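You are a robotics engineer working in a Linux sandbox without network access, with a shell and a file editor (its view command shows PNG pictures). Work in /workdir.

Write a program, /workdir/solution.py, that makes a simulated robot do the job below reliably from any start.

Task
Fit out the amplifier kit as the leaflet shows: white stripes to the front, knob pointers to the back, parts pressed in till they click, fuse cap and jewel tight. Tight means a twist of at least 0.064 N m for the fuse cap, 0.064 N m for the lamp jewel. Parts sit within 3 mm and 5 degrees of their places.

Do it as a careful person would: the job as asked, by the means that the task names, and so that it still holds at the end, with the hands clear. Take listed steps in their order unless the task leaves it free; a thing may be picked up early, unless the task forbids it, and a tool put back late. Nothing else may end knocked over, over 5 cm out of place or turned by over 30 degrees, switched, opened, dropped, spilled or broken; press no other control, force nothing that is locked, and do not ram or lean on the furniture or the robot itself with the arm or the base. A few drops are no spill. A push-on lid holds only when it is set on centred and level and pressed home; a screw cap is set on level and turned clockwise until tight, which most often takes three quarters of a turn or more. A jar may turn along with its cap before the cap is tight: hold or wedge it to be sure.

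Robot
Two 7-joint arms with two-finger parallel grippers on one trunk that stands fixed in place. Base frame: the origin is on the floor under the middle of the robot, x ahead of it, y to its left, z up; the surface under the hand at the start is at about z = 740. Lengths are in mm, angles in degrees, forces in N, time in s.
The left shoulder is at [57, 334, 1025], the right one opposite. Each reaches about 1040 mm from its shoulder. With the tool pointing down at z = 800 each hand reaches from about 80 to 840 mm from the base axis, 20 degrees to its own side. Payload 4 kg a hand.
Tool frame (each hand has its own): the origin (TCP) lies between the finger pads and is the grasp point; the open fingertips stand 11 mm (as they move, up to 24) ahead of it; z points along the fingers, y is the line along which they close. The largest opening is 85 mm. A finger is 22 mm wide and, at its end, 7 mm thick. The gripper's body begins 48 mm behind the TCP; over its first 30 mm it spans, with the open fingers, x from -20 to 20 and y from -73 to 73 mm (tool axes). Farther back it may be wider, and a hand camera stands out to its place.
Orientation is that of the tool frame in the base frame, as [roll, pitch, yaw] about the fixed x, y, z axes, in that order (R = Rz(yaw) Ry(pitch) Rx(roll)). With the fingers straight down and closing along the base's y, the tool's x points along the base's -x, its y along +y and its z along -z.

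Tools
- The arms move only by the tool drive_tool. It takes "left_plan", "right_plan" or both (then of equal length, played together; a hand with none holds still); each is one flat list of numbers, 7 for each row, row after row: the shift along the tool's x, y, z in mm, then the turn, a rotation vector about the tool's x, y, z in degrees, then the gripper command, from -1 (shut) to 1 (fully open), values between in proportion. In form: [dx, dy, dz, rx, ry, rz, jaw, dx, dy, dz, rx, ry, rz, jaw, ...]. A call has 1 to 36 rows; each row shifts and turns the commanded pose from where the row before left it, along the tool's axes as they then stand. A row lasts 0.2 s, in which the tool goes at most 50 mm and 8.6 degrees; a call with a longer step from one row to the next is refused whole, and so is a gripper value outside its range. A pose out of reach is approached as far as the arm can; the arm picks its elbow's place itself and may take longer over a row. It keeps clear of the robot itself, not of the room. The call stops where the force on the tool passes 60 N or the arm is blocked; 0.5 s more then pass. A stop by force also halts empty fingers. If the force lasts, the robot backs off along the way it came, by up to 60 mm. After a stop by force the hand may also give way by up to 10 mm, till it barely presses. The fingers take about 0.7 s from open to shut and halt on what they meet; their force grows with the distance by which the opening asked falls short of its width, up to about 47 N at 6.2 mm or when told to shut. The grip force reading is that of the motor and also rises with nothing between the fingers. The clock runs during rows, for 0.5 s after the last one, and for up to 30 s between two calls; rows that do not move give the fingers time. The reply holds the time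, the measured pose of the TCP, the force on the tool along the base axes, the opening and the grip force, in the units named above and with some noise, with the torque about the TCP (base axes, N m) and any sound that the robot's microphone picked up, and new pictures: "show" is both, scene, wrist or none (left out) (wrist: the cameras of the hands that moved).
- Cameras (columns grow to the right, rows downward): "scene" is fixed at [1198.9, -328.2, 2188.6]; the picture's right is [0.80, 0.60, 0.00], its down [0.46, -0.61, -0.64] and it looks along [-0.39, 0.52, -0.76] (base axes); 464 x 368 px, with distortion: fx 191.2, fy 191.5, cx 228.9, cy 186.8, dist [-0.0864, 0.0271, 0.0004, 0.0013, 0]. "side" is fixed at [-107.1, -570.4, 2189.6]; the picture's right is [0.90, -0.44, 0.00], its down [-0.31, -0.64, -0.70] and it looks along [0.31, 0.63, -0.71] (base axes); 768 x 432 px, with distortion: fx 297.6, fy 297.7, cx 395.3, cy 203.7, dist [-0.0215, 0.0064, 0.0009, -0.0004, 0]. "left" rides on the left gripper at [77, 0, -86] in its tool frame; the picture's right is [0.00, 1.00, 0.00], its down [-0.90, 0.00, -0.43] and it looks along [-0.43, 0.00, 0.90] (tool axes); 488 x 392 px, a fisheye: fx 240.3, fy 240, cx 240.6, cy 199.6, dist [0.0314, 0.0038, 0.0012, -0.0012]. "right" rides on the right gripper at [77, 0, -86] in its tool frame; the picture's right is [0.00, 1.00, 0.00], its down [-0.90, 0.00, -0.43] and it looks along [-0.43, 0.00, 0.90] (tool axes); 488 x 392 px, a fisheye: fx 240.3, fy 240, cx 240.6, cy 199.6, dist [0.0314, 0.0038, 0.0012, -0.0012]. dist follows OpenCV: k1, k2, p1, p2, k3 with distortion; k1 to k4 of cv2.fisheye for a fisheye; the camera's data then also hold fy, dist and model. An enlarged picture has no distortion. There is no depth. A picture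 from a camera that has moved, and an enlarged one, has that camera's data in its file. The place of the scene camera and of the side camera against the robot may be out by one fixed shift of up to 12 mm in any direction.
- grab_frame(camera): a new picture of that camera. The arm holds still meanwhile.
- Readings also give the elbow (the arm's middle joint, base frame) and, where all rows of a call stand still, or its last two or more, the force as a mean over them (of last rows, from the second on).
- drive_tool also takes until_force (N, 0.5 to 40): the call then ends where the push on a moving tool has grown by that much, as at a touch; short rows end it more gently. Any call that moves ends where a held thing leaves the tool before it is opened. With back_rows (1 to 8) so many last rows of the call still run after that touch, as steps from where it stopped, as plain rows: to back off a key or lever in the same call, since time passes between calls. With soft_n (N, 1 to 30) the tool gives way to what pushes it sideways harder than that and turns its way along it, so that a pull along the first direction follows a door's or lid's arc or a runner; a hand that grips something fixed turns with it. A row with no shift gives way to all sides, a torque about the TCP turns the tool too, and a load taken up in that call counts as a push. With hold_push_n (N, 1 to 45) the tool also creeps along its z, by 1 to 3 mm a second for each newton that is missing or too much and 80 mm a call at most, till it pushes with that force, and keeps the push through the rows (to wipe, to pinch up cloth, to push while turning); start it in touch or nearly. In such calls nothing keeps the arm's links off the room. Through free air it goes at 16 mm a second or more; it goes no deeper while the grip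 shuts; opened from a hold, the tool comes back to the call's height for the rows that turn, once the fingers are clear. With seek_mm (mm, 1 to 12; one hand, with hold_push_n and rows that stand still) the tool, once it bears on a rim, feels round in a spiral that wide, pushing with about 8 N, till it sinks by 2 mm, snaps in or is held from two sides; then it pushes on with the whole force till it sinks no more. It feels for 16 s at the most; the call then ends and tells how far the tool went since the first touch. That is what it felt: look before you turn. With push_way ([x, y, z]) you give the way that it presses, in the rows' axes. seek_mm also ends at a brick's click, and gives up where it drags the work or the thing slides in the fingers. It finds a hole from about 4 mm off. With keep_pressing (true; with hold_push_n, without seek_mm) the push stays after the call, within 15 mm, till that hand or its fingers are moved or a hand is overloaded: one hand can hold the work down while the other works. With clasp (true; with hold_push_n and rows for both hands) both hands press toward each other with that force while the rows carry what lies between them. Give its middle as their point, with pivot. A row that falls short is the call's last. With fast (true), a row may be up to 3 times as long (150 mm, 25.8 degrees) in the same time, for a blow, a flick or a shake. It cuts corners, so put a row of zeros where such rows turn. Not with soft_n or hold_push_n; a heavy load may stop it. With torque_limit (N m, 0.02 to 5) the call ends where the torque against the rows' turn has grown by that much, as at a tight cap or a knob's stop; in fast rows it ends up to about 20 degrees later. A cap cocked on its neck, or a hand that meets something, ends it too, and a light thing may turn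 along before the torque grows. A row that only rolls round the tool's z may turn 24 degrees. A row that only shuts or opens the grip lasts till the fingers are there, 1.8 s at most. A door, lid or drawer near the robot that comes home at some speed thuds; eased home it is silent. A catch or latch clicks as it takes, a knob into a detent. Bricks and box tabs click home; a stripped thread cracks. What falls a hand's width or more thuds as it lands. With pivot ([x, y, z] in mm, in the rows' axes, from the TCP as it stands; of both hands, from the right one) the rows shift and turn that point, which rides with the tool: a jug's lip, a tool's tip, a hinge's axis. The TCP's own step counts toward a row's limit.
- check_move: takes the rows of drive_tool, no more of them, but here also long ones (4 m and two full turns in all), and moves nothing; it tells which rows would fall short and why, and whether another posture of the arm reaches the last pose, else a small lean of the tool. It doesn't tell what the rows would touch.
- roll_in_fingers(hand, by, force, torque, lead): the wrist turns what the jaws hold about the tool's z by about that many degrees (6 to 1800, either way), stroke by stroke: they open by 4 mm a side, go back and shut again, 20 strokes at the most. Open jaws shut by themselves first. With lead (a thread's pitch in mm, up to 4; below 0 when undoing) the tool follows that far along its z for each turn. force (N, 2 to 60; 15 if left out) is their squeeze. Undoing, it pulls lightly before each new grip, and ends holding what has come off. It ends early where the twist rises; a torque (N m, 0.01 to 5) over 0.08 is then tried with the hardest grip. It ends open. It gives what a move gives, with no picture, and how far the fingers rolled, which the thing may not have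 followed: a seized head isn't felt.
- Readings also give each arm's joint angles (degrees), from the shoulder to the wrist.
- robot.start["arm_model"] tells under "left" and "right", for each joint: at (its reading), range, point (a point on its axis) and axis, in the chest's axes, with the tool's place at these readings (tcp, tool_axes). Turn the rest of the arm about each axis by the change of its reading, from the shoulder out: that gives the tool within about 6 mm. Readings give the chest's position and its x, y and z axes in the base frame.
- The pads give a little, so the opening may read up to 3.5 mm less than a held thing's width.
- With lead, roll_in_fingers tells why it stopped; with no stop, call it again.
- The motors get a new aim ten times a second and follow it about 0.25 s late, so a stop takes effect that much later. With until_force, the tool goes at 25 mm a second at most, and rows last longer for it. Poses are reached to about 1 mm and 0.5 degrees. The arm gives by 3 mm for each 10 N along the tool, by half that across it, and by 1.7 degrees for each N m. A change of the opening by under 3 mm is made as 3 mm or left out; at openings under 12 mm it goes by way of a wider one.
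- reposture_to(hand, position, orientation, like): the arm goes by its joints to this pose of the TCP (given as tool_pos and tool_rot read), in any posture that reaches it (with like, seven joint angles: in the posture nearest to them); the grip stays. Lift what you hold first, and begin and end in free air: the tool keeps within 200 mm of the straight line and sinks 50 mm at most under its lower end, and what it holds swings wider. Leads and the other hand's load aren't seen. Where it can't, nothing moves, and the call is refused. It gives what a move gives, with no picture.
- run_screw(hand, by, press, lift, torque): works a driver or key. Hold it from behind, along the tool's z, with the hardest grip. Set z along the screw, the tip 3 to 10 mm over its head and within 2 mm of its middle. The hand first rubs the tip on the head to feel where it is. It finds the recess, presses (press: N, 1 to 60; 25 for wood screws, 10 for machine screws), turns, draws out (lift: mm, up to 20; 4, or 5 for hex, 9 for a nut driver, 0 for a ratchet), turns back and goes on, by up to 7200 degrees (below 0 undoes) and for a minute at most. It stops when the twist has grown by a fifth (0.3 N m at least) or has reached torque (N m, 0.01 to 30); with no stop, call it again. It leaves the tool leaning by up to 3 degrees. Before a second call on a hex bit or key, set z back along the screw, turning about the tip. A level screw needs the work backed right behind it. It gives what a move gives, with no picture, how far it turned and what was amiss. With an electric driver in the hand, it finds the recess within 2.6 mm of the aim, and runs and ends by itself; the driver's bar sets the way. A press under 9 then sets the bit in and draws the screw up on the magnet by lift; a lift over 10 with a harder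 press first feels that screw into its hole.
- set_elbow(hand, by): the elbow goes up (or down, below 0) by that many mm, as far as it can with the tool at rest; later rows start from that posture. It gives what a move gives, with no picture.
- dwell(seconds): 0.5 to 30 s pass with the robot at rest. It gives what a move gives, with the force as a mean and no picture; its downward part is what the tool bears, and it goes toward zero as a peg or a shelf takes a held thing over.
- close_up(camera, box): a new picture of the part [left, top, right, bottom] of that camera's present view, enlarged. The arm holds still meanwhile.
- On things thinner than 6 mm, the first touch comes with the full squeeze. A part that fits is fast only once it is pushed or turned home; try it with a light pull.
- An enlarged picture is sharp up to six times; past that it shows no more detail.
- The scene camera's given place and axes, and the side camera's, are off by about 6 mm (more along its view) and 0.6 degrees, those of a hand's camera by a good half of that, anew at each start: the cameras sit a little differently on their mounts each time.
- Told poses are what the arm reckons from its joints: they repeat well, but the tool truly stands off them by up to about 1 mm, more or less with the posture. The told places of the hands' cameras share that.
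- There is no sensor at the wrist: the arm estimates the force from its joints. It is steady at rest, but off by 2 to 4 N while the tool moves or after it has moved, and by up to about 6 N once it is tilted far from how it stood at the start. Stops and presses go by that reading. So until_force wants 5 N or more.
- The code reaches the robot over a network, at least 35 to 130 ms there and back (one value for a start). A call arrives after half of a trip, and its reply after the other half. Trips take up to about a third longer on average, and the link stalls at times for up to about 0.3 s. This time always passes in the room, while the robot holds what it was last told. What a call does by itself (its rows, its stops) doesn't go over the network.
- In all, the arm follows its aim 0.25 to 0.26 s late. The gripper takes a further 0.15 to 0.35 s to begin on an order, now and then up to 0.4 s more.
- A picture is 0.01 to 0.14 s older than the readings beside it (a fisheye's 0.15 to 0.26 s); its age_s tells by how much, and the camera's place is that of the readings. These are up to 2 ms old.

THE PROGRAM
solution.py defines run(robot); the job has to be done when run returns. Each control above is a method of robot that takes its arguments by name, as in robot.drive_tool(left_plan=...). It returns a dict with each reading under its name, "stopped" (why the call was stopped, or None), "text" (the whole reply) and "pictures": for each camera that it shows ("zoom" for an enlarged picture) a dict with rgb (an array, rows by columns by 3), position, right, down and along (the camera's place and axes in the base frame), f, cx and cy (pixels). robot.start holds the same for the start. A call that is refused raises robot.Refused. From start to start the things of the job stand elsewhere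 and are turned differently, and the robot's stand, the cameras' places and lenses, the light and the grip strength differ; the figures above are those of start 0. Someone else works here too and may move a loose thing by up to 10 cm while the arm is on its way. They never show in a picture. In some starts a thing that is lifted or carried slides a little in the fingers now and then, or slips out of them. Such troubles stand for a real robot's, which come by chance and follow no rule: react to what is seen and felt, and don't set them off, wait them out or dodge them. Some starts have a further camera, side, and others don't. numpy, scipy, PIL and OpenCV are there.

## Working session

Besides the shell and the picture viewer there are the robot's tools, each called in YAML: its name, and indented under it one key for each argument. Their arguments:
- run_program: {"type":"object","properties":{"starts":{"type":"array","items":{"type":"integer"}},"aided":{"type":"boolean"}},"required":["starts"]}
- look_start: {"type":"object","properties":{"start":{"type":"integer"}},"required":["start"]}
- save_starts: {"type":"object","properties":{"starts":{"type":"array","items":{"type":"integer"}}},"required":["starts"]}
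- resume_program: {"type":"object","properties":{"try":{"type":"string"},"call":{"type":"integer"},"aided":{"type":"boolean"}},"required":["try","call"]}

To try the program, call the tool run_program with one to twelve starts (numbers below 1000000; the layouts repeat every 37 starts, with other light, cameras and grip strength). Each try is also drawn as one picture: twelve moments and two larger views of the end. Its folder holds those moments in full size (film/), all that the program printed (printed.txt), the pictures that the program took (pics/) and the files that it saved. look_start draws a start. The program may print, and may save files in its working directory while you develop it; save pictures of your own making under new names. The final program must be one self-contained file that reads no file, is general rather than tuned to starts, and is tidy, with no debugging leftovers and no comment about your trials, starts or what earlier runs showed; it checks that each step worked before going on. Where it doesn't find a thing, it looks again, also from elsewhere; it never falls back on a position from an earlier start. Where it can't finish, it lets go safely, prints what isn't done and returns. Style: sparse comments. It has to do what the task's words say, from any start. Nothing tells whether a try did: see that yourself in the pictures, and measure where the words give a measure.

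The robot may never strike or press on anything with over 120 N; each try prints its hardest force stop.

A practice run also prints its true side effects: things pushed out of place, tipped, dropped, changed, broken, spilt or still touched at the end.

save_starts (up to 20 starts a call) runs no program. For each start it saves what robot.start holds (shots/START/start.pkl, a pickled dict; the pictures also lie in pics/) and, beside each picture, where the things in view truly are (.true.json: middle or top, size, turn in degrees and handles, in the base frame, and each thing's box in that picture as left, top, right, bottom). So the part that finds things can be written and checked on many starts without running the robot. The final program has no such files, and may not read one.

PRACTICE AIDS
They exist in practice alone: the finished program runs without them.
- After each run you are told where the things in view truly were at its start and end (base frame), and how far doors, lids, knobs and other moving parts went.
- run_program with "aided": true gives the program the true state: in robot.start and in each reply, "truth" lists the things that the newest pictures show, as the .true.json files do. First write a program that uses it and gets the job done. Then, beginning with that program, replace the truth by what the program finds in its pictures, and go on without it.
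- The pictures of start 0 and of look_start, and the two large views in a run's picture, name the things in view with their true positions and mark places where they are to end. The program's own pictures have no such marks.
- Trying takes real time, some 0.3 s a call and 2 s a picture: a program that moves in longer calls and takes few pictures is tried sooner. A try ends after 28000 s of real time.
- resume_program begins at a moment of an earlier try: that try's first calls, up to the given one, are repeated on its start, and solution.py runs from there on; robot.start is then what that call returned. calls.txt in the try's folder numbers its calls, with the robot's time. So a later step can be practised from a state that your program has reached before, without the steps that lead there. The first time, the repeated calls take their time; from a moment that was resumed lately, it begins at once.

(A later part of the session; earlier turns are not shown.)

```bash
cd /workdir && cat src/d_arm.py src/e_plan.py
```

```text
# ---------------------------------------------------------------- the arms

SHOULDER, UPPER_ARM, FOREARM, WRIST, REACH = np.array([60., 332., 1025.]), 420.8, 314.4, 309.5, 728.
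JOINT_LIMITS = np.array([175, 126, 175, 145, 175, 117, 175])
SLIDE = 18.    # how far a held part may have slid along the fingers
CAMERA, ACROSS, DOWN = np.array([77., 0., -86.]), np.array([0., 1., 0.]), np.diag([1., -1., -1.])


def attitude(yaw, lean):
    """The tool pointing down with its camera toward `yaw`, then leant by a level rotation vector."""
    return Rotation.from_rotvec(lean, degrees=True).as_matrix() @ rot(UP, yaw) @ DOWN


def yaw_and_lean(R):
    lean = unit(np.cross(-UP, R[:, 2])) * np.degrees(np.arccos(np.clip(-R[2, 2], -1, 1)))
    return bearing(rot(lean, -1) @ R[:, 0]), lean


def joints(side, p, R, swivel=30.):
    """Joint angles for tool poses, and how far the wrist is from the shoulder."""
    mirror = np.array([1., side, 1.])
    R = R * mirror[:, None] * mirror
    to_wrist = p * mirror - WRIST * R[:, :, 2] - SHOULDER
    far = np.linalg.norm(to_wrist, axis=1)
    u, length = unit(to_wrist), np.clip(far, 120, 734)[:, None]
    v = unit(UP - u * u[:, 2:])
    k = (UPPER_ARM ** 2 - FOREARM ** 2 + length ** 2) / (2 * length)
    elbow = k * u + np.sqrt(UPPER_ARM ** 2 - k ** 2) * (heading(swivel)[0] * v + heading(swivel)[1] * np.cross(v, u))
    q, frame = [], np.eye(3)
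    for link in (unit(elbow), unit(length * u - elbow), R[:, :, 2]):
        local = (link[:, None] @ frame)[:, 0]
        q += [bearing(local), np.degrees(np.arccos(np.clip(local[:, 2], -1, 1)))]
        frame = frame @ rot(UP, q[-2]) @ rot(ACROSS, q[-1])
    return np.stack([-q[0], *q[1:], bearing((-R[:, None, :, 0] @ frame)[:, 0])], 1), far


def penalty(x, least, enough):
    return np.where(x < least, np.inf, ramp(x, enough, least) ** 2)


def strain(side, p, R):
    """The cost of holding tool poses: infinite out of reach, small well within it."""
    q, far = joints(side, p, R)
    room = (JOINT_LIMITS - abs(q)).min(1)
    return (8 * penalty(REACH - far, 0, 30) + 15 * penalty(room, 6, 25) + 15 * penalty(far, 300, 400)
            + 15 * penalty(q[:, 5], 12, 30))


def within_reach(side, p, R):
    """The poses, drawn level toward the shoulder where they are too far from it."""
    to_wrist = p - WRIST * R[:, :, 2] - SHOULDER * (1, side, 1)
    spare = np.sqrt(np.maximum(REACH ** 2 - to_wrist[:, 2] ** 2, 1)) - np.hypot(*to_wrist.T[:2])
    return p + np.minimum(spare, 0)[:, None] * unit(to_wrist * (1, 1, 0))


def fingertip(width):
    return np.interp(width, (0, 20, 40, 60, 85), (24, 24.2, 22.9, 19, 11))


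def hand_shape(width, play=0.):
    """The gripper, opened by `play` beyond that width, as balls (x, y, z, radius) in the tool frame."""
    h, tip = (width + play) / 2, fingertip(width)
    finger = np.vstack([
        grid(np.linspace(-11, 11, 5), (h, h + 7), [tip], [0]), grid((-11, 11), (h, h + 7), tip - np.r_[6, 13, 24], [0]),
        grid((-7, 0, 7), [h + 13], tip - np.r_[7, 20, 33], [0]), grid((-7, 7), (h + 10, h + 23), [tip - 46], [7.5]),
        grid((-12, 12), [h / 2 + 6], [-42], [7]), grid((-7, 7), [h / 2 + 40], [-45], [8]),
        grid((-8, 8), (12, 34, 56), [-68], [13]), [(-40, 9, -92, 14), (58, 25, -150, 28)]])
    body = np.vstack([grid([0], [0], np.arange(-125, -350, -45), [48]), [(86, 0, -98, 21), (55, 0, -105, 20)]])
    return np.vstack([finger, finger * (1, -1, 1, 1), body])


def distances(balls, p, R, obstacles, margin):
    """For each obstacle near the balls at those poses: their distances beside it and above it, and their radii."""
    x, y, z = (p[:, :, None] + R @ balls[:, :3].T).astype(np.float32).transpose(1, 0, 2)
    size = balls[:, 3].astype(np.float32)
    low, bounds = (z - size).min(0), np.array([(x - size).min(), (y - size).min(), (x + size).max(), (y + size).max()])
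    for cx, cy, yaw, hx, hy, radius, top in np.asarray(obstacles, np.float32):
        near, reach = low < top + margin, np.hypot(hx, hy) + radius + margin
        if near.any() and bounds[0] - reach < cx < bounds[2] + reach and bounds[1] - reach < cy < bounds[3] + reach:
            c, s, _ = heading(yaw)
            u, v = x[:, near] - cx, y[:, near] - cy
            beside = np.hypot(np.maximum(abs(c * u + s * v) - hx, 0), np.maximum(abs(c * v - s * u) - hy, 0)) - radius
            yield np.maximum(beside, 0), z[:, near] - top, size[near]


def crowding(balls, p, R, obstacles, least=1., enough=9.):
    """The cost of coming straight down to the poses: infinite where something is in the way."""
    cost = np.zeros(len(p))
    for beside, above, size in distances(balls, p, R, obstacles, enough):
        cost += penalty((np.hypot(beside, np.maximum(above, 0)) - size).min(1), least, enough) ** 2
    return 30 * cost


def headroom(balls, p, R, obstacles, margin):
    """How far the poses have to rise to pass over everything."""
    return max([0.] + [np.where(beside - size < margin, margin + size - above, 0).max()
                       for beside, above, size in distances(balls, p, R, obstacles, margin)])


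class Trouble(Exception):
    """A step did not go as planned."""


class Hand:
    def __init__(self, job, index):
        self.job, self.robot, self.index = job, job.robot, index
        self.name, self.side = (('left', 1), ('right', -1))[index]
        self.lens, self.camera = self.robot.start['pictures'][self.name], Camera()
        self.opening = float(self.reading('grip_width'))
        self.held = None            # the part between the fingers, in the tool frame
        self.misses = []            # (point, how far from it this hand's camera saw the landmark there)

    def reading(self, key):
        return np.array(self.job.reply[f'{self.name}_{key}'], float)

    @property
    def p(self):
        return self.reading('tool_pos')

    @property
    def R(self):
        return Rotation.from_euler('xyz', self.reading('tool_rot'), degrees=True).as_matrix()

    @property
    def width(self):
        return float(self.reading('grip_width'))

    @property
    def shape(self):
        balls = hand_shape(max(self.width, self.opening))
        if self.held:
            radius, length = self.held.kind.radius, self.held.kind.length
            centres = self.held.foot + np.linspace(0.6 * radius, length - 0.6 * radius, 8)[:, None] * self.held.axis
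            centres = np.vstack([centres, centres[::7] + (0, 0, SLIDE)])
            balls = np.vstack([balls, np.c_[centres, np.full(10, radius)]])
        return balls

    @property
    def carried(self):
        return self.held.moved(self.p, self.R)

    def closed_on(self, part):
        return 2 * min(wall[1] for wall in part.kind.walls) - 3.5 < self.width < 2 * part.kind.radius + 2.5

    def pose_for(self, goal):
        """The tool pose that brings the held part there."""
        R = goal.frame @ self.held.frame.T
        return goal.foot - R @ self.held.foot, R

    def rows(self, poses, stride=45., swing=8., start=None):
        """Rows that lead from the start, or the present pose, through the poses."""
        (p, R), rows = start or (self.p, self.R), []
        for p1, R1 in poses:
            turn = Rotation.from_matrix(R.T @ R1).as_rotvec(degrees=True)
            roll = np.linalg.norm(np.r_[p1 - p, turn[:2]]) < 1e-6
            n = int(max(np.linalg.norm(p1 - p) / stride, np.linalg.norm(turn) / (23 if roll else swing))) + 1
            rows += [np.r_[(p1 - p) / n @ R @ rot(turn, i / n), turn / n] for i in range(n)]
            p, R = p1, R1
        return rows

    def plan(self, rows):
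        jaw = np.clip(self.opening / 42.5 - 1, -1, 1)
        return {f'{self.name}_plan': [round(float(x), 5) for row in rows for x in (*row, jaw)]}

    def drive(self, rows, still=0, **options):
        """Plays the rows; tells why they were cut short, if they were."""
        rows = list(rows) + [np.zeros(6)] * still
        for i in range(0, len(rows), 36):
            self.job.note(self.robot.drive_tool(**self.plan(rows[i:i + 36]), **options))
            if self.job.reply['stopped']:
                break
        return self.job.reply['stopped']

    def move(self, p, R=None, stride=45., still=2, **options):
        return self.drive(self.rows([(p, self.R if R is None else R)], stride), still, **options)

    def settle(self, p, R, stride=45.):
        for _ in range(3):
            if self.move(p, R, stride):
                raise Trouble(f"the {self.name} hand was stopped: {self.job.reply['stopped']}")
            if np.linalg.norm(self.p - p) < 0.3 and np.linalg.norm(self.R - R) < 0.008:
                return
        if np.linalg.norm(self.p - p) > 1.5 or np.linalg.norm(self.R - R) > 0.04:
            raise Trouble(f'the {self.name} hand falls short of its pose')

    def grip(self, opening):
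        self.opening = opening
        self.drive([], 2)

    def push(self, force, **options):
        """Presses straight down with that force; the push stays till a lighter one eases it."""
        self.drive([], 8, hold_push_n=force, push_way=(-UP @ self.R).tolist(), **options)

    def touch_down(self, p, R, stride):
        return self.move(p, R, stride, 0, until_force=8)

    def is_caught(self):
        """Whether the held part is hemmed in from both sides."""
        across, ends = self.R[:, 1], []
        for step in (4, -8, 4):
            self.drive([np.r_[step * ACROSS, 0, 0, 0]], 2)
            ends.append(self.p @ across)
        return ends[0] - ends[1] < 5

    def rise(self, obstacles):
        """Draws slowly straight up till the hand and its load are clear of everything."""
        for _ in range(3):
            p, R = self.p[None], self.R[None]
            lift = headroom(self.shape, p, R, obstacles, 16)
            line = within_reach(self.side, np.linspace(p[0], p[0] + lift * UP, int(lift / 15) + 2), R)
            if lift > 4:
                self.pass_through([(point, R[0]) for point in line[1:]])

    def route(self, p, R, obstacles, margin):
        """The better of the two ways round to a pose, as level waypoints above everything."""
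        (yaw0, lean0), (yaw1, lean1), routes = yaw_and_lean(self.R), yaw_and_lean(R), []
        short = wrap(yaw1 - yaw0)
        for turn in (short, short - np.copysign(360, short)):
            n = int(max(np.linalg.norm(p - self.p) / 44, np.hypot(turn, np.linalg.norm(lean1 - lean0)) / 7.8)) + 2
            t = np.linspace(0, 1, n)[:, None]
            ps, Rs = self.p + t * (p - self.p), attitude(yaw0 + t[:, 0] * turn, lean0 + t * (lean1 - lean0))
            ps[:, 2] = max(p[2], self.p[2])
            for _ in range(2):
                ps[:, 2] += headroom(self.shape, within_reach(self.side, ps, Rs), Rs, obstacles, margin)
            ps = within_reach(self.side, ps, Rs)
            q, _ = joints(self.side, ps, Rs)
            routes.append((1e3 * (abs(np.diff(q[:, 6])).max() > 180) + n + ps[0, 2] / 20, ps, Rs))
        return min(routes, key=lambda route: route[0])[1:]

    def travel(self, p, R, obstacles):
        """Up, across and straight down to the pose."""
        self.rise(obstacles)
        ps, Rs = self.route(p, R, obstacles, 22)
        up, down = (np.linspace(a, (*a[:2], ps[0, 2]), int((ps[0, 2] - a[2]) / 45) + 2) for a in (self.p, p))
        up, down = ([(a, b) for a in within_reach(self.side, line, b[None])[1:]]
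                    for line, b in ((up, self.R), (down[::-1], R)))
        poses = up + list(zip(ps, Rs)) + down[:-1] + [(p, R)]
        poses.insert(len(up) + len(ps), (ps[-1], R))
        if not self.can_follow(poses):
            self.pass_through(up)
            ps, _ = self.route(p, R, obstacles, 75)
            self.pass_through([(ps[0], self.R)])
            self.reposture(ps[-1], R)
            poses = [(ps[-1], R)] + down[:-1] + [(p, R)]
        self.pass_through(poses)
        if np.linalg.norm(self.p - p) > 0.5 or np.linalg.norm(self.R - R) > 0.012:
            self.settle(p, R)

    def can_follow(self, poses):
        rows = self.rows(poses[::-len(poses) // 30][::-1], 4000, 180)
        return 'fall short' not in self.robot.check_move(**self.plan(rows))['text']

    def pass_through(self, poses, still=2, start=None):
        if self.drive(self.rows(poses, 49, 8.5, start), still):
            raise Trouble(f"the {self.name} hand was stopped: {self.job.reply['stopped']}")

    def reposture(self, p, R):
        like = joints(self.side, p[None], R[None])[0][0]
        try:
            self.job.note(self.robot.reposture_to(
                hand=self.name, position=p.tolist(), like=like.tolist(),
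                orientation=Rotation.from_matrix(R).as_euler('xyz', degrees=True).tolist()))
        except self.robot.Refused as refusal:
            raise Trouble(f'the {self.name} arm cannot get there: {refusal}')

    def pixel(self, points):
        """Where points of the tool frame lie in the hand camera's fisheye picture."""
        c = (points - CAMERA) @ np.array([[0, 1, 0], [-0.903, 0, -0.429], [-0.429, 0, 0.903]]).T
        angle = np.arctan2(np.hypot(c[..., 0], c[..., 1]), c[..., 2])[..., None]
        radius = self.lens['f'] * angle * (1 + self.lens['dist'][0] * angle ** 2)
        return (self.lens['cx'], self.lens['cy']) + radius * unit(c[..., :2])

    def shoot(self, box):
        rows, columns = self.lens['rgb'].shape[:2]
        box = np.clip(box, 0, (columns - 1, rows - 1) * 2).astype(int).tolist()
        return View(self.robot.close_up(camera=self.name, box=box)['pictures']['zoom'], self.camera)

    def look(self, point, size):
        """An enlarged picture of the space `size` mm across round the point."""
        local = (point - self.p) @ self.R
        half = np.clip(self.lens['f'] * np.arctan(size / 2 / np.linalg.norm(local - CAMERA)), 40, 160)
        middle = np.clip(self.pixel(local), half, np.array(self.lens['rgb'].shape[1::-1]) - 1 - half)
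        return self.shoot(np.r_[middle - half, middle + half])

    def look_wide(self):
        """An enlarged picture of all that the fingers leave free."""
        u, v = self.pixel(np.array([0, 0, fingertip(self.width) + 12]))
        return self.shoot((u - v / 2 - 10, 0, u + v / 2 + 10, v + 20))


# ---------------------------------------------------------------- choosing grips

SPINS = np.arange(0., 360, 5)
SPIN_SUMS = np.add.outer(np.arange(len(SPINS)), np.arange(len(SPINS))) % len(SPINS)
PLAY, REGRIP = 8., 14.


def holds_for(kind, upright, shallow=False):
    """Rows of (tilt against the part's axis, reach of the fingertips past it, height on the part, cost)."""
    tilts, heights, depths = range(-40, 41, 4), kind.grips[:1], (20, 9)
    if not upright:
        tilts, heights = [s * t for s in (-1, 1) for t in range(30, 121, 6)], kind.grips
        depths = kind.radius * np.array((0.15, 0, -0.15, -0.3) if shallow else (0.6, 0.45, 0.3))
    rows = set()
    for tilt, height in product(tilts, heights):
        c, s, _ = heading(abs(tilt))
        lowest = kind.lowest if upright or not kind.plug else SPIGOT + 2
        room = min((height - lowest - 11 * s) / max(c, 0.01), 56 - (kind.length - height) * c - kind.radius * s)
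        for depth in {min(depth, room) for depth in depths}:
            if depth >= min(2.5 if upright else 4, *depths):
                cost = 0.3 * abs(tilt) * upright + abs(height - kind.grips[0]) / 6 + 9 * np.exp(-depth / 6)
                rows.add((tilt, depth, height, cost))
    return np.array(sorted(rows))


def tool_poses(part, holds, spins):
    """The tool's poses on the part, by hold and spin about the part's axis."""
    depth, height = holds.T[1:3, :, None, None]
    R = part.frame @ rot(UP, spins) @ DOWN @ rot(ACROSS, -holds[:, 0])[:, None]
    return part.foot + height * part.axis + (depth - fingertip(part.kind.width)) * R[..., 2], R


def grip_costs(part, holds, obstacles):
    """The cost of having a hand on the part, by hand, hold and spin."""
    p, R = tool_poses(part, holds, SPINS)
    costs, chosen = np.full((2, *p.shape[:2]), np.inf, np.float32), R[..., 2, 2] < -0.3
    p, R = p[chosen], R[chosen]
    reach = np.array([strain(side, p, R) + 0.3 * strain(side, p + 90 * UP, R) for side in (1, -1)])
    able = np.isfinite(reach).any(0)
    if able.any():
        reach[:, able] += crowding(hand_shape(part.kind.width, PLAY), p[able], R[able], obstacles)
    for failed_p, failed_R in part.failures:
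        reach += 40 * ramp(np.linalg.norm(p - failed_p, axis=1) + 40 * np.linalg.norm(R - failed_R, axis=(1, 2)), 20, 4)
    costs[:, chosen] = reach
    return costs


@dataclass
class Leg:
    """One carry: which hand holds which part how, and the pose that it is brought to."""
    cost: float
    part: Part = None
    goal: Part = None
    hand: int = 0
    hold: np.ndarray = None
    spin: float = 0.
    dragged: bool = False


class Carries:
    """The ways of taking hold of a part where it is."""

    def __init__(self, part, obstacles, shallow=False):
        holds = holds_for(part.kind, part.upright, shallow)
        costs = grip_costs(part, holds, obstacles) + holds[:, 3:].astype(np.float32)
        best = np.argsort(costs.min((0, 2)))[:80]
        self.part, self.obstacles, self.holds, self.costs = part, obstacles, holds[best], costs[:, best]

    def totals(self, goal):
        """The costs of carries to the goal, by hand, hold, turn of the part about its axis, and spin."""
        end = grip_costs(goal, self.holds, self.obstacles)
        if goal.home:    # from the front, the camera sees stripe and dials
            end += ramp(abs(wrap(SPINS)), 15, 45) * (5 if goal.kind.plug else 1.5)
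        return self.costs[:, :, None] + end[:, :, SPIN_SUMS]

    def leg(self, goal, extra):
        """The cheapest carry to the goal, with an extra cost for each turn."""
        totals = self.totals(goal) + np.reshape(extra, (-1, 1)).astype(np.float32)
        hand, hold, turn, spin = np.unravel_index(totals.argmin(), totals.shape)
        goal = replace(goal, mark=rot(goal.axis, SPINS[turn]) @ goal.frame[:, 0])
        return Leg(totals[hand, hold, turn, spin], self.part, goal, int(hand), self.holds[hold], SPINS[spin])


def cheapest(legs):
    return min([Leg(np.inf), *legs], key=lambda leg: leg.cost)


def free_spots(bench, part, near, count):
    """Clear places on the mat in front of the kit, the nearest first."""
    spots = grid(np.arange(320, 601, 40), np.arange(-540, 541, 45), [TABLE + 3])
    spots = spots[np.isfinite(crowding(np.array([[0, 0, 76, 75.]]), spots, np.eye(3),
                                       [row[:6] + (900,) for row in bench.obstacles(part) if row[6] > TABLE]))]
    picked = []
    for spot in sorted(spots - 3 * UP, key=lambda spot: np.linalg.norm(spot - near)):
        if len(picked) < count and all(np.linalg.norm(spot - other) > 110 for other in picked):
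            picked.append(spot)
    return picked


def stops_for(bench, part, near):
    """Places where the part can stand for a while."""
    if part.kind.plug:
        stops = [Part(part.name, hole, UP) for hole in holes_of(bench.block)]
        return [stop for stop in stops if not any(stop.overlaps(other) for other in bench.parts if other is not part)]
    if part.name == 'fuse':
        return [Part('fuse', bench.stand.at(0, 0, TRAY_FLOOR), UP)]
    return [Part(part.name, spot, UP) for spot in free_spots(bench, part, near, 5)]


def plan_leg(bench, part, target):
    """The next carry on the part's cheapest way home: straight there, or by way of a stop for a new grip."""
    carries, legs = Carries(part, bench.obstacles(part)), []
    if part.upright or part.name == 'fuse':
        legs.append(carries.leg(target, np.where(part.kind.keyed * SPINS > 0, np.inf, 0)))
        if legs[0].cost < REGRIP + 8:
            return legs[0]
    for stop in stops_for(bench, part, (part.foot + target.foot) / 2):
        onward = Carries(stop, carries.obstacles).totals(target).min((0, 1, 3))
        onward = np.roll(onward[::-1], 1) if part.kind.keyed and part.upright else onward.min()
        legs.append(carries.leg(stop, REGRIP + np.minimum(onward, 150)))
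    if not part.upright and cheapest(legs).cost > 4 * REGRIP and not in_the_open(bench, part):
        legs += [carries.leg(laid(part.name, spot, yaw), 4 * REGRIP) for yaw in range(0, 360, 60)
                 for spot in free_spots(bench, part, np.r_[430, 0.8 * part.foot[1], TABLE], 1)]
        legs += plan_drags(bench, part) if cheapest(legs).cost > 6 * REGRIP else []
    return cheapest(legs)


def in_the_open(bench, part):
    return any(np.linalg.norm((spot - part.middle)[:2]) < 25 for spot in free_spots(bench, part, part.middle, 1))


def plan_drags(bench, part):
    """Short shifts of a lying part, by a shallow grip, to where a firm one has room."""
    obstacles, legs = bench.obstacles(part), []
    shallow, firm = Carries(part, obstacles, True), holds_for(part.kind, False)[::5]
    body = np.c_[np.outer(np.linspace(0.3, 0.75, 4) * part.kind.length, part.axis), np.full(4, 0.7 * part.kind.radius)]
    for way in heading(bearing(part.axis) + np.arange(0., 360, 30)):
        path = [replace(part, foot=part.foot + way * far) for far in (12, 24, 36)]
        if np.isfinite(crowding(body, np.array([step.foot for step in path]), np.eye(3), obstacles)).all():
            totals = shallow.costs + np.max([grip_costs(step, shallow.holds, obstacles) for step in path], 0) / 2
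            hand, hold, spin = np.unravel_index(totals.argmin(), totals.shape)
            onward = (grip_costs(path[-1], firm, obstacles) + firm[:, 3:]).min()
            legs.append(Leg(4 * REGRIP + totals.min() / 2 + min(onward, 100), part, path[-1], int(hand),
                            shallow.holds[hold], SPINS[spin], True))
    return legs


def plan_room(bench, part):
    """A carry that takes the nearest loose neighbour out of the part's way."""
    def apart(other):
        return np.linalg.norm((other.middle - part.middle)[:2])
    for other in sorted(bench.parts, key=apart):
        if other is not part and other.upright and not other.home and apart(other) < 110:
            carries = Carries(other, bench.obstacles(other))
            leg = cheapest(carries.leg(stop, 0) for stop in stops_for(bench, other, other.foot) if apart(stop) > 110)
            if leg.part:
                return leg
    return Leg(np.inf)


def plan_strokes(bench, part, ranges):
    """The hand, hold, first spin and range of spins that turn the part in its place most easily."""
    holds = holds_for(part.kind, True)
    costs = grip_costs(part, holds, bench.obstacles(part)) + holds[:, 3:]
    best = (np.inf,)
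    for steps in np.array(ranges) // 5:
        worst = costs[:, :, SPIN_SUMS[:steps + 1]].max(2) + 200 / steps
        hand, hold, spin = np.unravel_index(worst.argmin(), worst.shape)
        best = min(best, (worst[hand, hold, spin], int(hand), hold, SPINS[spin] + SPINS[steps], SPINS[steps]))
    if not np.isfinite(best[0]):
        raise Trouble(f'no hand can turn the {part.name}')
    return best[1], holds[best[2]], best[3], best[4]
```

```bash
cd /workdir && cat src/f_eyes.py src/g_job.py
```

```text
# ---------------------------------------------------------------- looking round

class Station:
    """The robot at its bench, and what it has seen there."""

    def __init__(self, robot):
        self.robot, self.reply = robot, robot.start
        self.clicked = False        # a snap was heard, and no pop since
        self.hands, self.bench = [Hand(self, 0), Hand(self, 1)], Bench()
        self.dice = np.random.default_rng(0)

    def note(self, reply):
        self.reply, heard = reply, str(reply.get('heard'))
        if 'snap' in heard or 'pop' in heard:
            self.clicked = heard.rfind('snap') > heard.rfind('pop')

    def go(self, hand, p, R):
        self.park(self.hands[1 - hand.index])
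        unseen = [(0, 0, 0, 2000, 2000, 0, 828)] * int(np.linalg.norm((p - hand.p)[:2]) > 60)
        hand.travel(p, R, self.bench.obstacles() + unseen)

    def park(self, hand):
        p = np.array([380., 460. * hand.side, 1010.])
        if np.linalg.norm(hand.p - p) > 20:
            hand.travel(p, attitude(90. * hand.side, np.zeros(3)), self.bench.obstacles())

    def face(self, point, azimuth, slant, distance, hands=None, yaw=None, part=None):
        """Brings a camera to where it sees the point from about that side, slant and distance; returns its hand."""
        n, obstacles, best = 1500, self.bench.obstacles(), (np.inf,)
        for spread in (1, 2.5, 4):
            miss = self.dice.normal(size=(n, 6)) * spread
            away = rot(UP, azimuth + 11 * miss[:, 0]) @ rot(ACROSS, slant + 6 * miss[:, 1]) @ UP
            eye = point + away * distance * np.exp(0.12 * miss[:, 2:3])
            turn = self.dice.uniform(0, 360, n) if yaw is None else yaw + 15 * miss[:, 3]
            R = attitude(turn, np.c_[12 * miss[:, 4:], np.zeros(n)])
            p = eye - R @ CAMERA
            aside = self.hands[0].pixel(((point - p)[:, None] @ R)[:, 0]) - (240, 135)
            cost = (miss[:, :3] ** 2).sum(1) + 0.3 * (miss[:, 3:] ** 2).sum(1) + ((aside / (60, 45)) ** 2).sum(1)
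            keep = np.argsort(cost)[:400]
            p, R, away, cost = p[keep], R[keep], away[keep], cost[keep]
            if part:
                sight = (point + away[:, None] * np.arange(part.kind.radius, 150, 6)[:, None]).reshape(-1, 3)
                hidden = crowding(np.zeros((1, 4)), sight, np.eye(3), self.bench.obstacles(part), 0.5, 14)
                cost += np.minimum(hidden.reshape(len(p), -1).max(1), 30) / 2
            for hand in hands or self.hands:
                total = (cost + 0.5 * strain(hand.side, p, R) + crowding(hand.shape, p, R, obstacles, 15, 30)
                         + np.linalg.norm(p - hand.p, axis=1) / 200 + np.linalg.norm(R - hand.R, axis=(1, 2)))
                k = total.argmin()
                best = min(best, (total[k], hand, p[k], R[k]), key=lambda option: option[0])
            if best[0] < 15 * spread:
                break
        if not np.isfinite(best[0]):
            raise Trouble('no camera gets a view of the place')
        self.go(*best[1:])
        return best[1]

    def sweep(self):
        """Wide pictures of the whole table."""
        views = []
        for hand in self.hands:
            for x, y in ((470, 500), (700, 500), (700, 290), (470, 290), (470, 80), (700, 80)):
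                point = np.array([x, y * hand.side, TABLE])
                views.append(self.face(point, 180, 18 if x > 600 else 3, 350, [hand]).look_wide())
            hand.camera.balance(views[-6:])
        return views

    def find_kit(self):
        """Wide pictures, with the chassis, the block and the tray that they show."""
        for _ in range(3):
            views = self.sweep()
            score, block, tray = find_boards(views)
            fits = [adjust(views, frame, 10) for _, frame in find_frames('chassis', views, 320, 360)[:4]]
            chassis, count = max(fits, key=lambda fit: fit[1])
            if count >= 4 and score > 0.45:
                return views, chassis, block, tray
        raise Trouble('the kit is not to be seen')

    def survey(self):
        """Finds the chassis, the boards and the parts, and learns how the cameras are mounted."""
        bench = self.bench
        wide, bench.chassis, bench.block, bench.tray = self.find_kit()
        bench.mark_back()
        bench.parts = [Part('rectifier', hole, UP) for frame in (bench.block, bench.tray) for hole in holes_of(frame)]
        sockets, near = {}, {}
        for hand in self.hands[::-1]:
            sockets[hand] = self.study_chassis(hand)
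            name = max(('block', 'tray'), key=lambda name: getattr(bench, name).origin[1] * hand.side)
            middle = getattr(bench, name).at(0, 0, 770)
            near[name] = [self.face(middle, side, 22, 270, [hand]).look(middle, 270) for side in (140, 220)]
        for reach in (8, 3):
            bench.chassis, _ = adjust(sum(sockets.values(), wide), bench.chassis, reach, [h.camera for h in self.hands])
        for view in near['block'] + near['tray']:
            view.correct()
        for hand, views in sockets.items():
            for view in views:
                self.note_misses(hand, view)

        bench.block, bench.tray = (refit(name, near[name], getattr(bench, name))[1] for name in ('block', 'tray'))
        bench.parts = []
        bench.find_stand(near['tray'])
        bench.admit([part for name in KINDS if KINDS[name].plug for part in bench.in_holes(name, near['block'])]
                    + bench.in_holes('fuse', near['tray']), 0.62)
        bench.admit([part for name in bench.missing() if not KINDS[name].plug
                     for part in bench.guesses(name, near['tray'], bench.tray.origin, 96, False, 6)], 0.72)
        for part in bench.parts:
            if part.kind.keyed:
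                part.mark = clear_mark(part, near['block' if part.kind.plug else 'tray'], 45)
        self.search(wide + near['block'] + near['tray'])

    def study_chassis(self, hand):
        """Pictures of the sockets with the hand turned three ways, which shows how its camera is mounted."""
        near = min((self.bench.chassis.at(x, 0, SOCKET_TOP) for x in (-60, 0, 60)),
                   key=lambda point: np.linalg.norm(point - SHOULDER * (1, hand.side, 1)))
        return [self.face(near, 180 if k == 0 else yaw, slant, distance, [hand], yaw).look(near, 220)
                for k, (yaw, slant, distance) in enumerate(((150 * hand.side, 20, 260), (60 * hand.side, 8, 190),
                                                            (-70 * hand.side, 8, 190)))]

    def note_misses(self, hand, view):
        seen = sightings(view, self.bench.chassis, 4)
        hand.misses += [(point, point - self.bench.chassis.at(*mark)) for mark, point in seen]
        return len(seen)

    def check_chassis(self):
        """Sees whether the chassis still stands where it did, and follows it if not."""
        was = self.bench.chassis
        points = [was.at(x, -60, DECK) for x in (-50, 50)]
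        chassis, count = adjust([self.face(point, was.yaw - 90, 12, 280).look(point, 260) for point in points], was, 14)
        if count < 3:
            self.check_kit()
        elif self.bench.follow('chassis', chassis, 2.5):
            for hand in self.hands:
                hand.misses = []

    def check_kit(self):
        """Wide pictures; follows the chassis and the boards if these show them elsewhere."""
        views, *frames = self.find_kit()
        for name, frame in zip(('chassis', 'block', 'tray'), frames):
            self.bench.follow(name, frame, 6)
        return views

    def search(self, views, middle=np.array([600., 0., 0.]), half=(288, 608)):
        """Takes a close look at whatever in the pictures resembles a missing part; returns all that it made of them."""
        bench, tried, found = self.bench, [], []
        for guess in bench.candidates(bench.missing(), views, middle, half, 5):
            known = any(map(guess.overlaps, bench.parts + [other for other in tried if other.name == guess.name]))
            if guess.name in bench.missing() and guess.score > 0.33 and not known and len(tried) < 12:
                tried.append(guess)
                with suppress(Trouble):
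                    found.append(self.examine(guess))
                    bench.admit(found[-1:], 0.85)
        bench.mark_back()
        return found

    def examine(self, guess):
        """The part's pose and score from two close pictures."""
        middle, sides = guess.middle, (140, 220)
        if abs(guess.axis[2]) < 0.9:
            sides = sorted(bearing(guess.axis) + np.array([25, 155, 205, 335]), key=lambda side: heading(side)[0])[:2]
        views = [self.face(middle, side, 32, 230, part=guess).look(middle, guess.kind.length + 60) for side in sides]
        part = self.bench.settled(guess, views)
        if part.name in COVERS and part.score > 0.6:
            return self.right_way_round(part, views)
        if part.upright and part.kind.keyed:
            part.mark = clear_mark(part, views, 25)
        return part

    def right_way_round(self, part, views):
        """The shield has a hole in its top and the cap in its lower end: turns the part's pose to agree."""
        def facing(pair):
            return unit(pair[1].eye - pair[0].top) @ pair[0].axis
        ends = sorted((part, reversed_part(part)), key=lambda end: end.axis[0])
        for end in ends:
            if max(map(facing, product(ends, views))) < 0.4:
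                views = views + [self.face(end.top, bearing(end.axis), 48, 200, part=part).look(end.top, 90)]
        end, view = max(product(ends, views), key=facing)
        return end if has_hole(end, view) == (part.name == 'shield') else reversed_part(end)

    def look_for(self, name, near):
        """Searches round the point for a part that has gone, then the whole table."""
        near = np.r_[np.clip(near[:2], (300, -600), (780, 600)), TABLE]
        found = self.search([self.face(near, side, 15, 310).look(near, 380) for side in (120, 240)], near, 144)
        if name in self.bench.missing():
            found += self.search(self.check_kit())
        self.bench.admit([part for part in found if part.name == name], 0.62)

    def find_mark(self, part):
        """Looks at an upright part from one side after another till its mark shows squarely."""
        first = self.bench.chassis.yaw - 90 if part.home else 180
        point, slant = (part.foot + 20 * UP, 38) if part.kind.plug else (part.top, 22)
        seen = []
        for turn in (0, 70, -70, 140, -140):
            side = bearing(seen[0][1]) if seen else first + turn
            view = self.face(point, side, slant, 210, part=part).look(part.middle, part.kind.length + 30)
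            if fitted(part, [view], (1.2, 0.6, 0.3)).score > 0.45:
                seen = sorted(seen + marks_seen(part, [view]), key=lambda reading: reading[0])
            if seen and (seen[0][0] < 20 or len(seen) == 3):
                break
        part.mark = seen[0][1] if seen else None


# ---------------------------------------------------------------- the job

class Job(Station):
    def __init__(self, robot):
        super().__init__(robot)
        self.astray = {}            # where parts that have gone were last seen, by name
        self.source = None          # the held part as it was before it was taken

    def fit(self, place):
        """Brings a part to that place, makes it fast and checks its mark; tells whether that worked."""
        troubles, troubled, twists = 0, False, 0
        for _ in range(30):
            try:
                if troubled:
                    self.recover()
                troubled, target = False, self.bench.target(place)
                part = next((part for part in self.bench.parts if part.home == place), None)
                if not part:
                    self.fetch(target)
                elif not part.score or part.kind.keyed and part.mark is None:
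                    self.inspect(part)
                elif part.fast and abs(self.turn_wanted(part)) < (2.5 if twists < 3 else 4.5):
                    return True
                elif troubles > 6 or twists > 5:
                    break
                elif part.name in SCREWED:
                    self.screw(part)
                else:
                    twists += part.fast
                    self.fasten(part)
            except (Trouble, self.robot.Refused) as trouble:
                print(f'{place[0]}: {trouble}')
                troubles, troubled = troubles + 1, True
                if troubles > 7:
                    break
        self.let_go()
        return False

    def turn_wanted(self, part):
        return wrap(self.bench.chassis.yaw - 90 - bearing(part.mark)) if part.kind.keyed else 0

    def inspect(self, part):
        """Looks at a part whose pose is in doubt or whose mark is not known."""
        if part.score:
            self.find_mark(part)
            if part.mark is None:
                self.doubt(part, 'its mark is not to be seen')
            return
        seen = self.examine(part)
        self.bench.parts.remove(part)
        self.bench.admit([seen], 0.62 if np.linalg.norm(seen.middle - part.middle) < 4 else 0.85)
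        if seen not in self.bench.parts:
            self.astray[part.name] = part.middle

    def doubt(self, part, why, *failures):
        part.score, part.failures = 0, part.failures + failures
        raise Trouble(why)

    def fetch(self, target):
        """Does the next thing that brings a loose part nearer to the target."""
        bench, name = self.bench, target.name
        loose = [part for part in bench.parts if part.name == name and not part.home]
        unsure = [part for part in bench.parts if not part.score and not part.home]
        unsure += [part for part in loose if part.upright and part.kind.keyed and part.mark is None]
        if unsure:
            return self.inspect(unsure[0])
        if self.astray:
            return self.look_for(*self.astray.popitem())
        if not loose:
            self.look_for(name, (bench.block if target.kind.plug else bench.tray).origin)
            if not any(part.name == name and not part.home for part in bench.parts):
                raise Trouble('none is to be seen')
            return None
        leg = cheapest(plan_leg(bench, part, target) for part in loose if part.upright)
        for part in sorted(loose, key=lambda part: not in_the_open(bench, part)):
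            if leg.cost > 8 * REGRIP and not part.upright:
                leg = cheapest([leg, plan_leg(bench, part, target)])
        for part in loose:
            if leg.cost > 10 * REGRIP:
                leg = cheapest([leg, replace(room := plan_room(bench, part), cost=room.cost + 8 * REGRIP)])
        if not leg.part:
            self.doubt(loose[0], 'no grip reaches it')
        return self.drag(leg) if leg.dragged else self.carry(leg)

    def hover(self, hand, p, R):
        """Goes to just above the pose, clear of everything."""
        self.go(hand, p + UP * headroom(hand.shape, p[None], R[None], self.bench.obstacles(), 16), R)

    def reach_for(self, hand, part, hold, spin):
        """Brings the open fingers down round the part, after a last look at it."""
        def pose():
            return tuple(x[0, 0] for x in tool_poses(part, hold[None], [spin]))
        hand.opening = part.kind.width + PLAY
        try:
            self.hover(hand, *pose())
        except Trouble as trouble:
            self.doubt(part, str(trouble), pose())
        fit = fitted(part, [hand.look(part.middle, part.kind.length + 40)], (1.2, 0.6, 0.3, 0.15))
        if fit.score > 0.5 and np.linalg.norm(fit.middle - part.middle) < (2 if part.home else 5):
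            part.foot, part.axis = fit.foot, fit.axis
        elif not part.home:
            self.doubt(part, 'it is not where it was', pose())
        p, R = pose()
        entry = p - R[:, 2] * (0 if part.upright else hold[1] + 6)
        hand.settle(np.r_[entry[:2], hand.p[2]], R)
        stopped = hand.drive(hand.rows([(entry, R), (p, R)]), 2, until_force=8)
        if stopped and np.linalg.norm(hand.p - p) < 12:
            hand.move(p, R, 3, until_force=8)
        if np.linalg.norm(hand.p - p) > 1.5:
            self.doubt(part, 'the fingers met something on the way down', pose())

    def take(self, hand, part, hold, spin):
        self.reach_for(hand, part, hold, spin)
        held = part.moved(-hand.p @ hand.R, hand.R.T)
        hand.grip(0)
        if not hand.closed_on(part):
            self.doubt(part, f'the fingers closed to {hand.width} mm', (hand.p, hand.R))
        hand.held = replace(held, foot=held.foot * (1, 0, 1), axis=unit(held.axis * (1, 0, 1)))
        self.bench.parts.remove(part)
        self.source = part

    def release(self, hand, part):
        """Leaves the part where it is."""
        self.bench.parts.append(part)
        hand.held = None
        hand.grip(max(hand.width, part.kind.width) + PLAY)
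        hand.rise(self.bench.obstacles())

    def carry(self, leg):
        hand = self.hands[leg.hand]
        self.take(hand, leg.part, leg.hold, leg.spin)
        self.source.failures += ((hand.p, hand.R),)
        self.put(hand, leg.goal)

    def drag(self, leg):
        """Slides a lying part a little way, between fingers that only just close on it."""
        hand, part, shift = self.hands[leg.hand], leg.part, leg.goal.foot - leg.part.foot
        self.reach_for(hand, part, leg.hold, leg.spin)
        hand.grip(part.kind.width - 2.5)
        start = hand.p
        hand.move(start + shift + 0.5 * UP, stride=5, until_force=12)
        self.bench.parts.remove(part)
        self.release(hand, replace(part, foot=part.foot + (hand.p - start) * (1, 1, 0), score=0,
                                   failures=part.failures + ((start, hand.R),)))

    def check_hold(self, hand):
        """Follows the held part's mark, where the camera sees it, in case it has turned in the fingers."""
        part = hand.carried
        if not hand.closed_on(part):
            raise Trouble('it slipped out of the fingers')
        if part.kind.keyed and part.upright and self.source.upright:
            mark = clear_mark(part, [hand.look(part.middle, part.kind.length + 40)], 28)
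            if mark is not None and mark @ part.mark > 0.9:
                hand.held.mark = mark @ hand.R

    def aim(self, hand, goal):
        """The goal, corrected by where this hand's camera sees, and saw, the sockets and dials round it."""
        fresh = self.note_misses(hand, hand.look(goal.foot, 240))
        if not hand.misses:
            return goal
        points, misses = np.array(hand.misses).transpose(1, 0, 2)
        weights = 0.8 ** np.arange(len(points))[::-1] / (1 + (np.linalg.norm(points - goal.foot, axis=1) / 60) ** 2)
        weights[:len(points) - fresh] *= 0.3
        return replace(goal, foot=goal.foot + weights @ misses / weights.sum())

    def put(self, hand, goal):
        """Carries the held part to the goal, sets it in, and presses it home if that is its place."""
        self.hover(hand, *hand.pose_for(goal))
        height, self.clicked = hand.p[2], False
        for spiral in (3, 6, 10):
            self.check_hold(hand)
            aimed = self.aim(hand, goal) if goal.home else goal
            p, R = hand.pose_for(aimed)
            hand.settle(np.r_[p[:2], height], R)
            if self.set_in(hand, aimed, min(spiral, goal.kind.radius)):
                break
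            hand.settle(np.r_[hand.p[:2], height], R, 10)
        else:
            raise Trouble('it does not go in')
        if goal.home and goal.name not in SCREWED + ('fuse',):
            self.check_hold(hand)
            self.press(hand, goal)
        else:
            in_hole = goal.upright and (goal.kind.plug or goal.name == 'fuse')
            self.release(hand, replace(goal, mark=None, fast=bool(goal.home) and goal.name == 'fuse',
                                       score=float(in_hole or bool(goal.home))))

    def set_in(self, hand, goal, spiral):
        """Lets the held part down into its place, feeling round if it catches; tells whether it got there."""
        def gap():
            return hand.carried.foot[2] - goal.foot[2]
        p, R = hand.pose_for(goal)
        if goal.home:
            depth = goal.kind.rim - goal.kind.seat
        else:
            depth = SPIGOT * (goal.upright and (goal.name == 'fuse' or goal.foot[2] < self.bench.level(goal.foot) - 6))
        hand.touch_down(p + (depth + 5) * UP, R, 45)
        hand.touch_down(p - 15 * UP, R, 2.5)
        if not hand.closed_on(goal):
            raise Trouble('it slipped out of the fingers')
        if gap() > depth + SLIDE + 6:
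            return False
        if depth and not (gap() < 0.6 * depth and goal.name != 'fuse' or hand.is_caught()):
            first = gap()
            hand.push(10, seek_mm=spiral)
            hand.push(4)
            if not (first - gap() > 0.6 * depth and goal.name != 'fuse' or hand.is_caught()):
                return False
        hand.held.foot = hand.held.foot + (1 - gap()) * UP @ hand.R
        return True

    def press(self, hand, goal):
        """Turns the held part, which stands in its place, till its mark is true, and presses it till it clicks."""
        part = hand.carried
        if abs(self.turn_wanted(part)) > 1:
            R = rot(UP, self.turn_wanted(part))
            hand.move(part.foot + R @ (hand.p - part.foot), R @ hand.R)
        for force in (25, 35, 45, 45):
            if not self.clicked:
                hand.push(force)
        if not self.clicked:
            hand.drive([np.r_[-2.5 * UP @ hand.R, 0, 0, 0]] * 3, 2)
        hand.push(5)
        if not self.clicked:
            raise Trouble('it does not click')
        goal = replace(goal, mark=None, score=1)
        self.release(hand, goal)
        goal.fast = self.clicked

    def fasten(self, part):
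        """Takes hold of a part that stands in its place, to turn it true and press it home."""
        if part.name == 'fuse':
            part.fast = True
            return
        index, hold, spin, _ = plan_strokes(self.bench, part, [20])
        self.take(self.hands[index], part, hold, spin - 10)
        self.clicked = part.fast
        self.press(self.hands[index], self.bench.target(part.home))

    def screw(self, part):
        """Turns the part clockwise, stroke by stroke, till the fingers slip on it."""
        index, hold, spin, sweep = plan_strokes(self.bench, part, (20, 30, 45, 60, 90, 120))
        hand = self.hands[index]
        self.reach_for(hand, part, hold, spin)
        poses = list(zip(*(x[0] for x in tool_poses(part, hold[None], np.linspace(spin, spin - sweep, 7)))))

        def twist(poses, readings):
            total, step = 0, 6 // readings
            for k in range(0, 6, step):
                hand.pass_through(poses[k + 1:k + step + 1] if hold[0] else [poses[k + step]], 0, poses[k])
                lever = np.cross(hand.p - part.foot, hand.reading('wrist_force')) / 1000
                total += (hand.reading('wrist_torque') + lever)[2]
            return total / readings
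        tight = 0
        for stroke in range(int(1800 / sweep)):
            hand.grip(0)
            if not hand.closed_on(part):
                self.doubt(part, f'the fingers closed to {hand.width} mm')
            readings = 6 if tight else 2
            torque = twist(poses, readings)
            hand.grip(part.kind.width + PLAY)
            torque -= twist(poses[::-1], readings)
            self.log('stroke', part.name, stroke * sweep, sweep, hold[0], readings, round(torque, 2))
            tight = tight + 1 if torque > 0.15 else 0
            if tight == 2:
                part.fast = True
                return
        self.doubt(part, 'it does not come tight')

    def let_go(self):
        """Puts back what a hand still holds, or else sets it down on the mat, and draws the open hands up."""
        for hand in self.hands:
            with suppress(Trouble, self.robot.Refused):
                if hand.opening == 0:
                    hand.drive([], 4)
                if hand.held and hand.closed_on(hand.held) and not self.source.home:
                    self.put(hand, self.source)
                    self.bench.parts[-1].mark = None
            with suppress(Trouble, self.robot.Refused):
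                if hand.held and hand.closed_on(hand.held) and not self.source.home:
                    spot = free_spots(self.bench, None, np.r_[430, 300 * hand.side, TABLE], 1)[0]
                    self.hover(hand, hand.p + spot - hand.carried.middle, hand.R)
            with suppress(Trouble, self.robot.Refused):
                if hand.held and hand.closed_on(hand.held):
                    hand.touch_down(hand.p - 250 * UP, hand.R, 45)
                    self.release(hand, replace(hand.carried, mark=None, score=0, fast=False))
                elif hand.held:
                    self.astray[hand.held.name] = hand.carried.middle
                if hand.opening == 0:
                    hand.held = None
                    hand.grip(hand.width + PLAY)
                hand.rise(self.bench.obstacles())

    def recover(self):
        held = any(hand.held for hand in self.hands)
        self.let_go()
        if held and not self.astray:
            self.check_chassis()

    def log(self, *args):
        pass


def run(robot):
    job, done = Job(robot), []
    try:
        job.survey()
        for name, x, y in PLACES:
            if (name not in COVERS or (COVERS[name], x, y) in done) and job.fit((name, x, y)):
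                done.append((name, x, y))
    except (Trouble, robot.Refused) as trouble:
        print(trouble)
    finally:
        job.let_go()
        for hand in job.hands:
            with suppress(Trouble, robot.Refused):
                job.park(hand)
    for name, x, y in PLACES:
        if (name, x, y) not in done:
            print(f'Not done: the {name} at {x}, {y} mm on the chassis')
```

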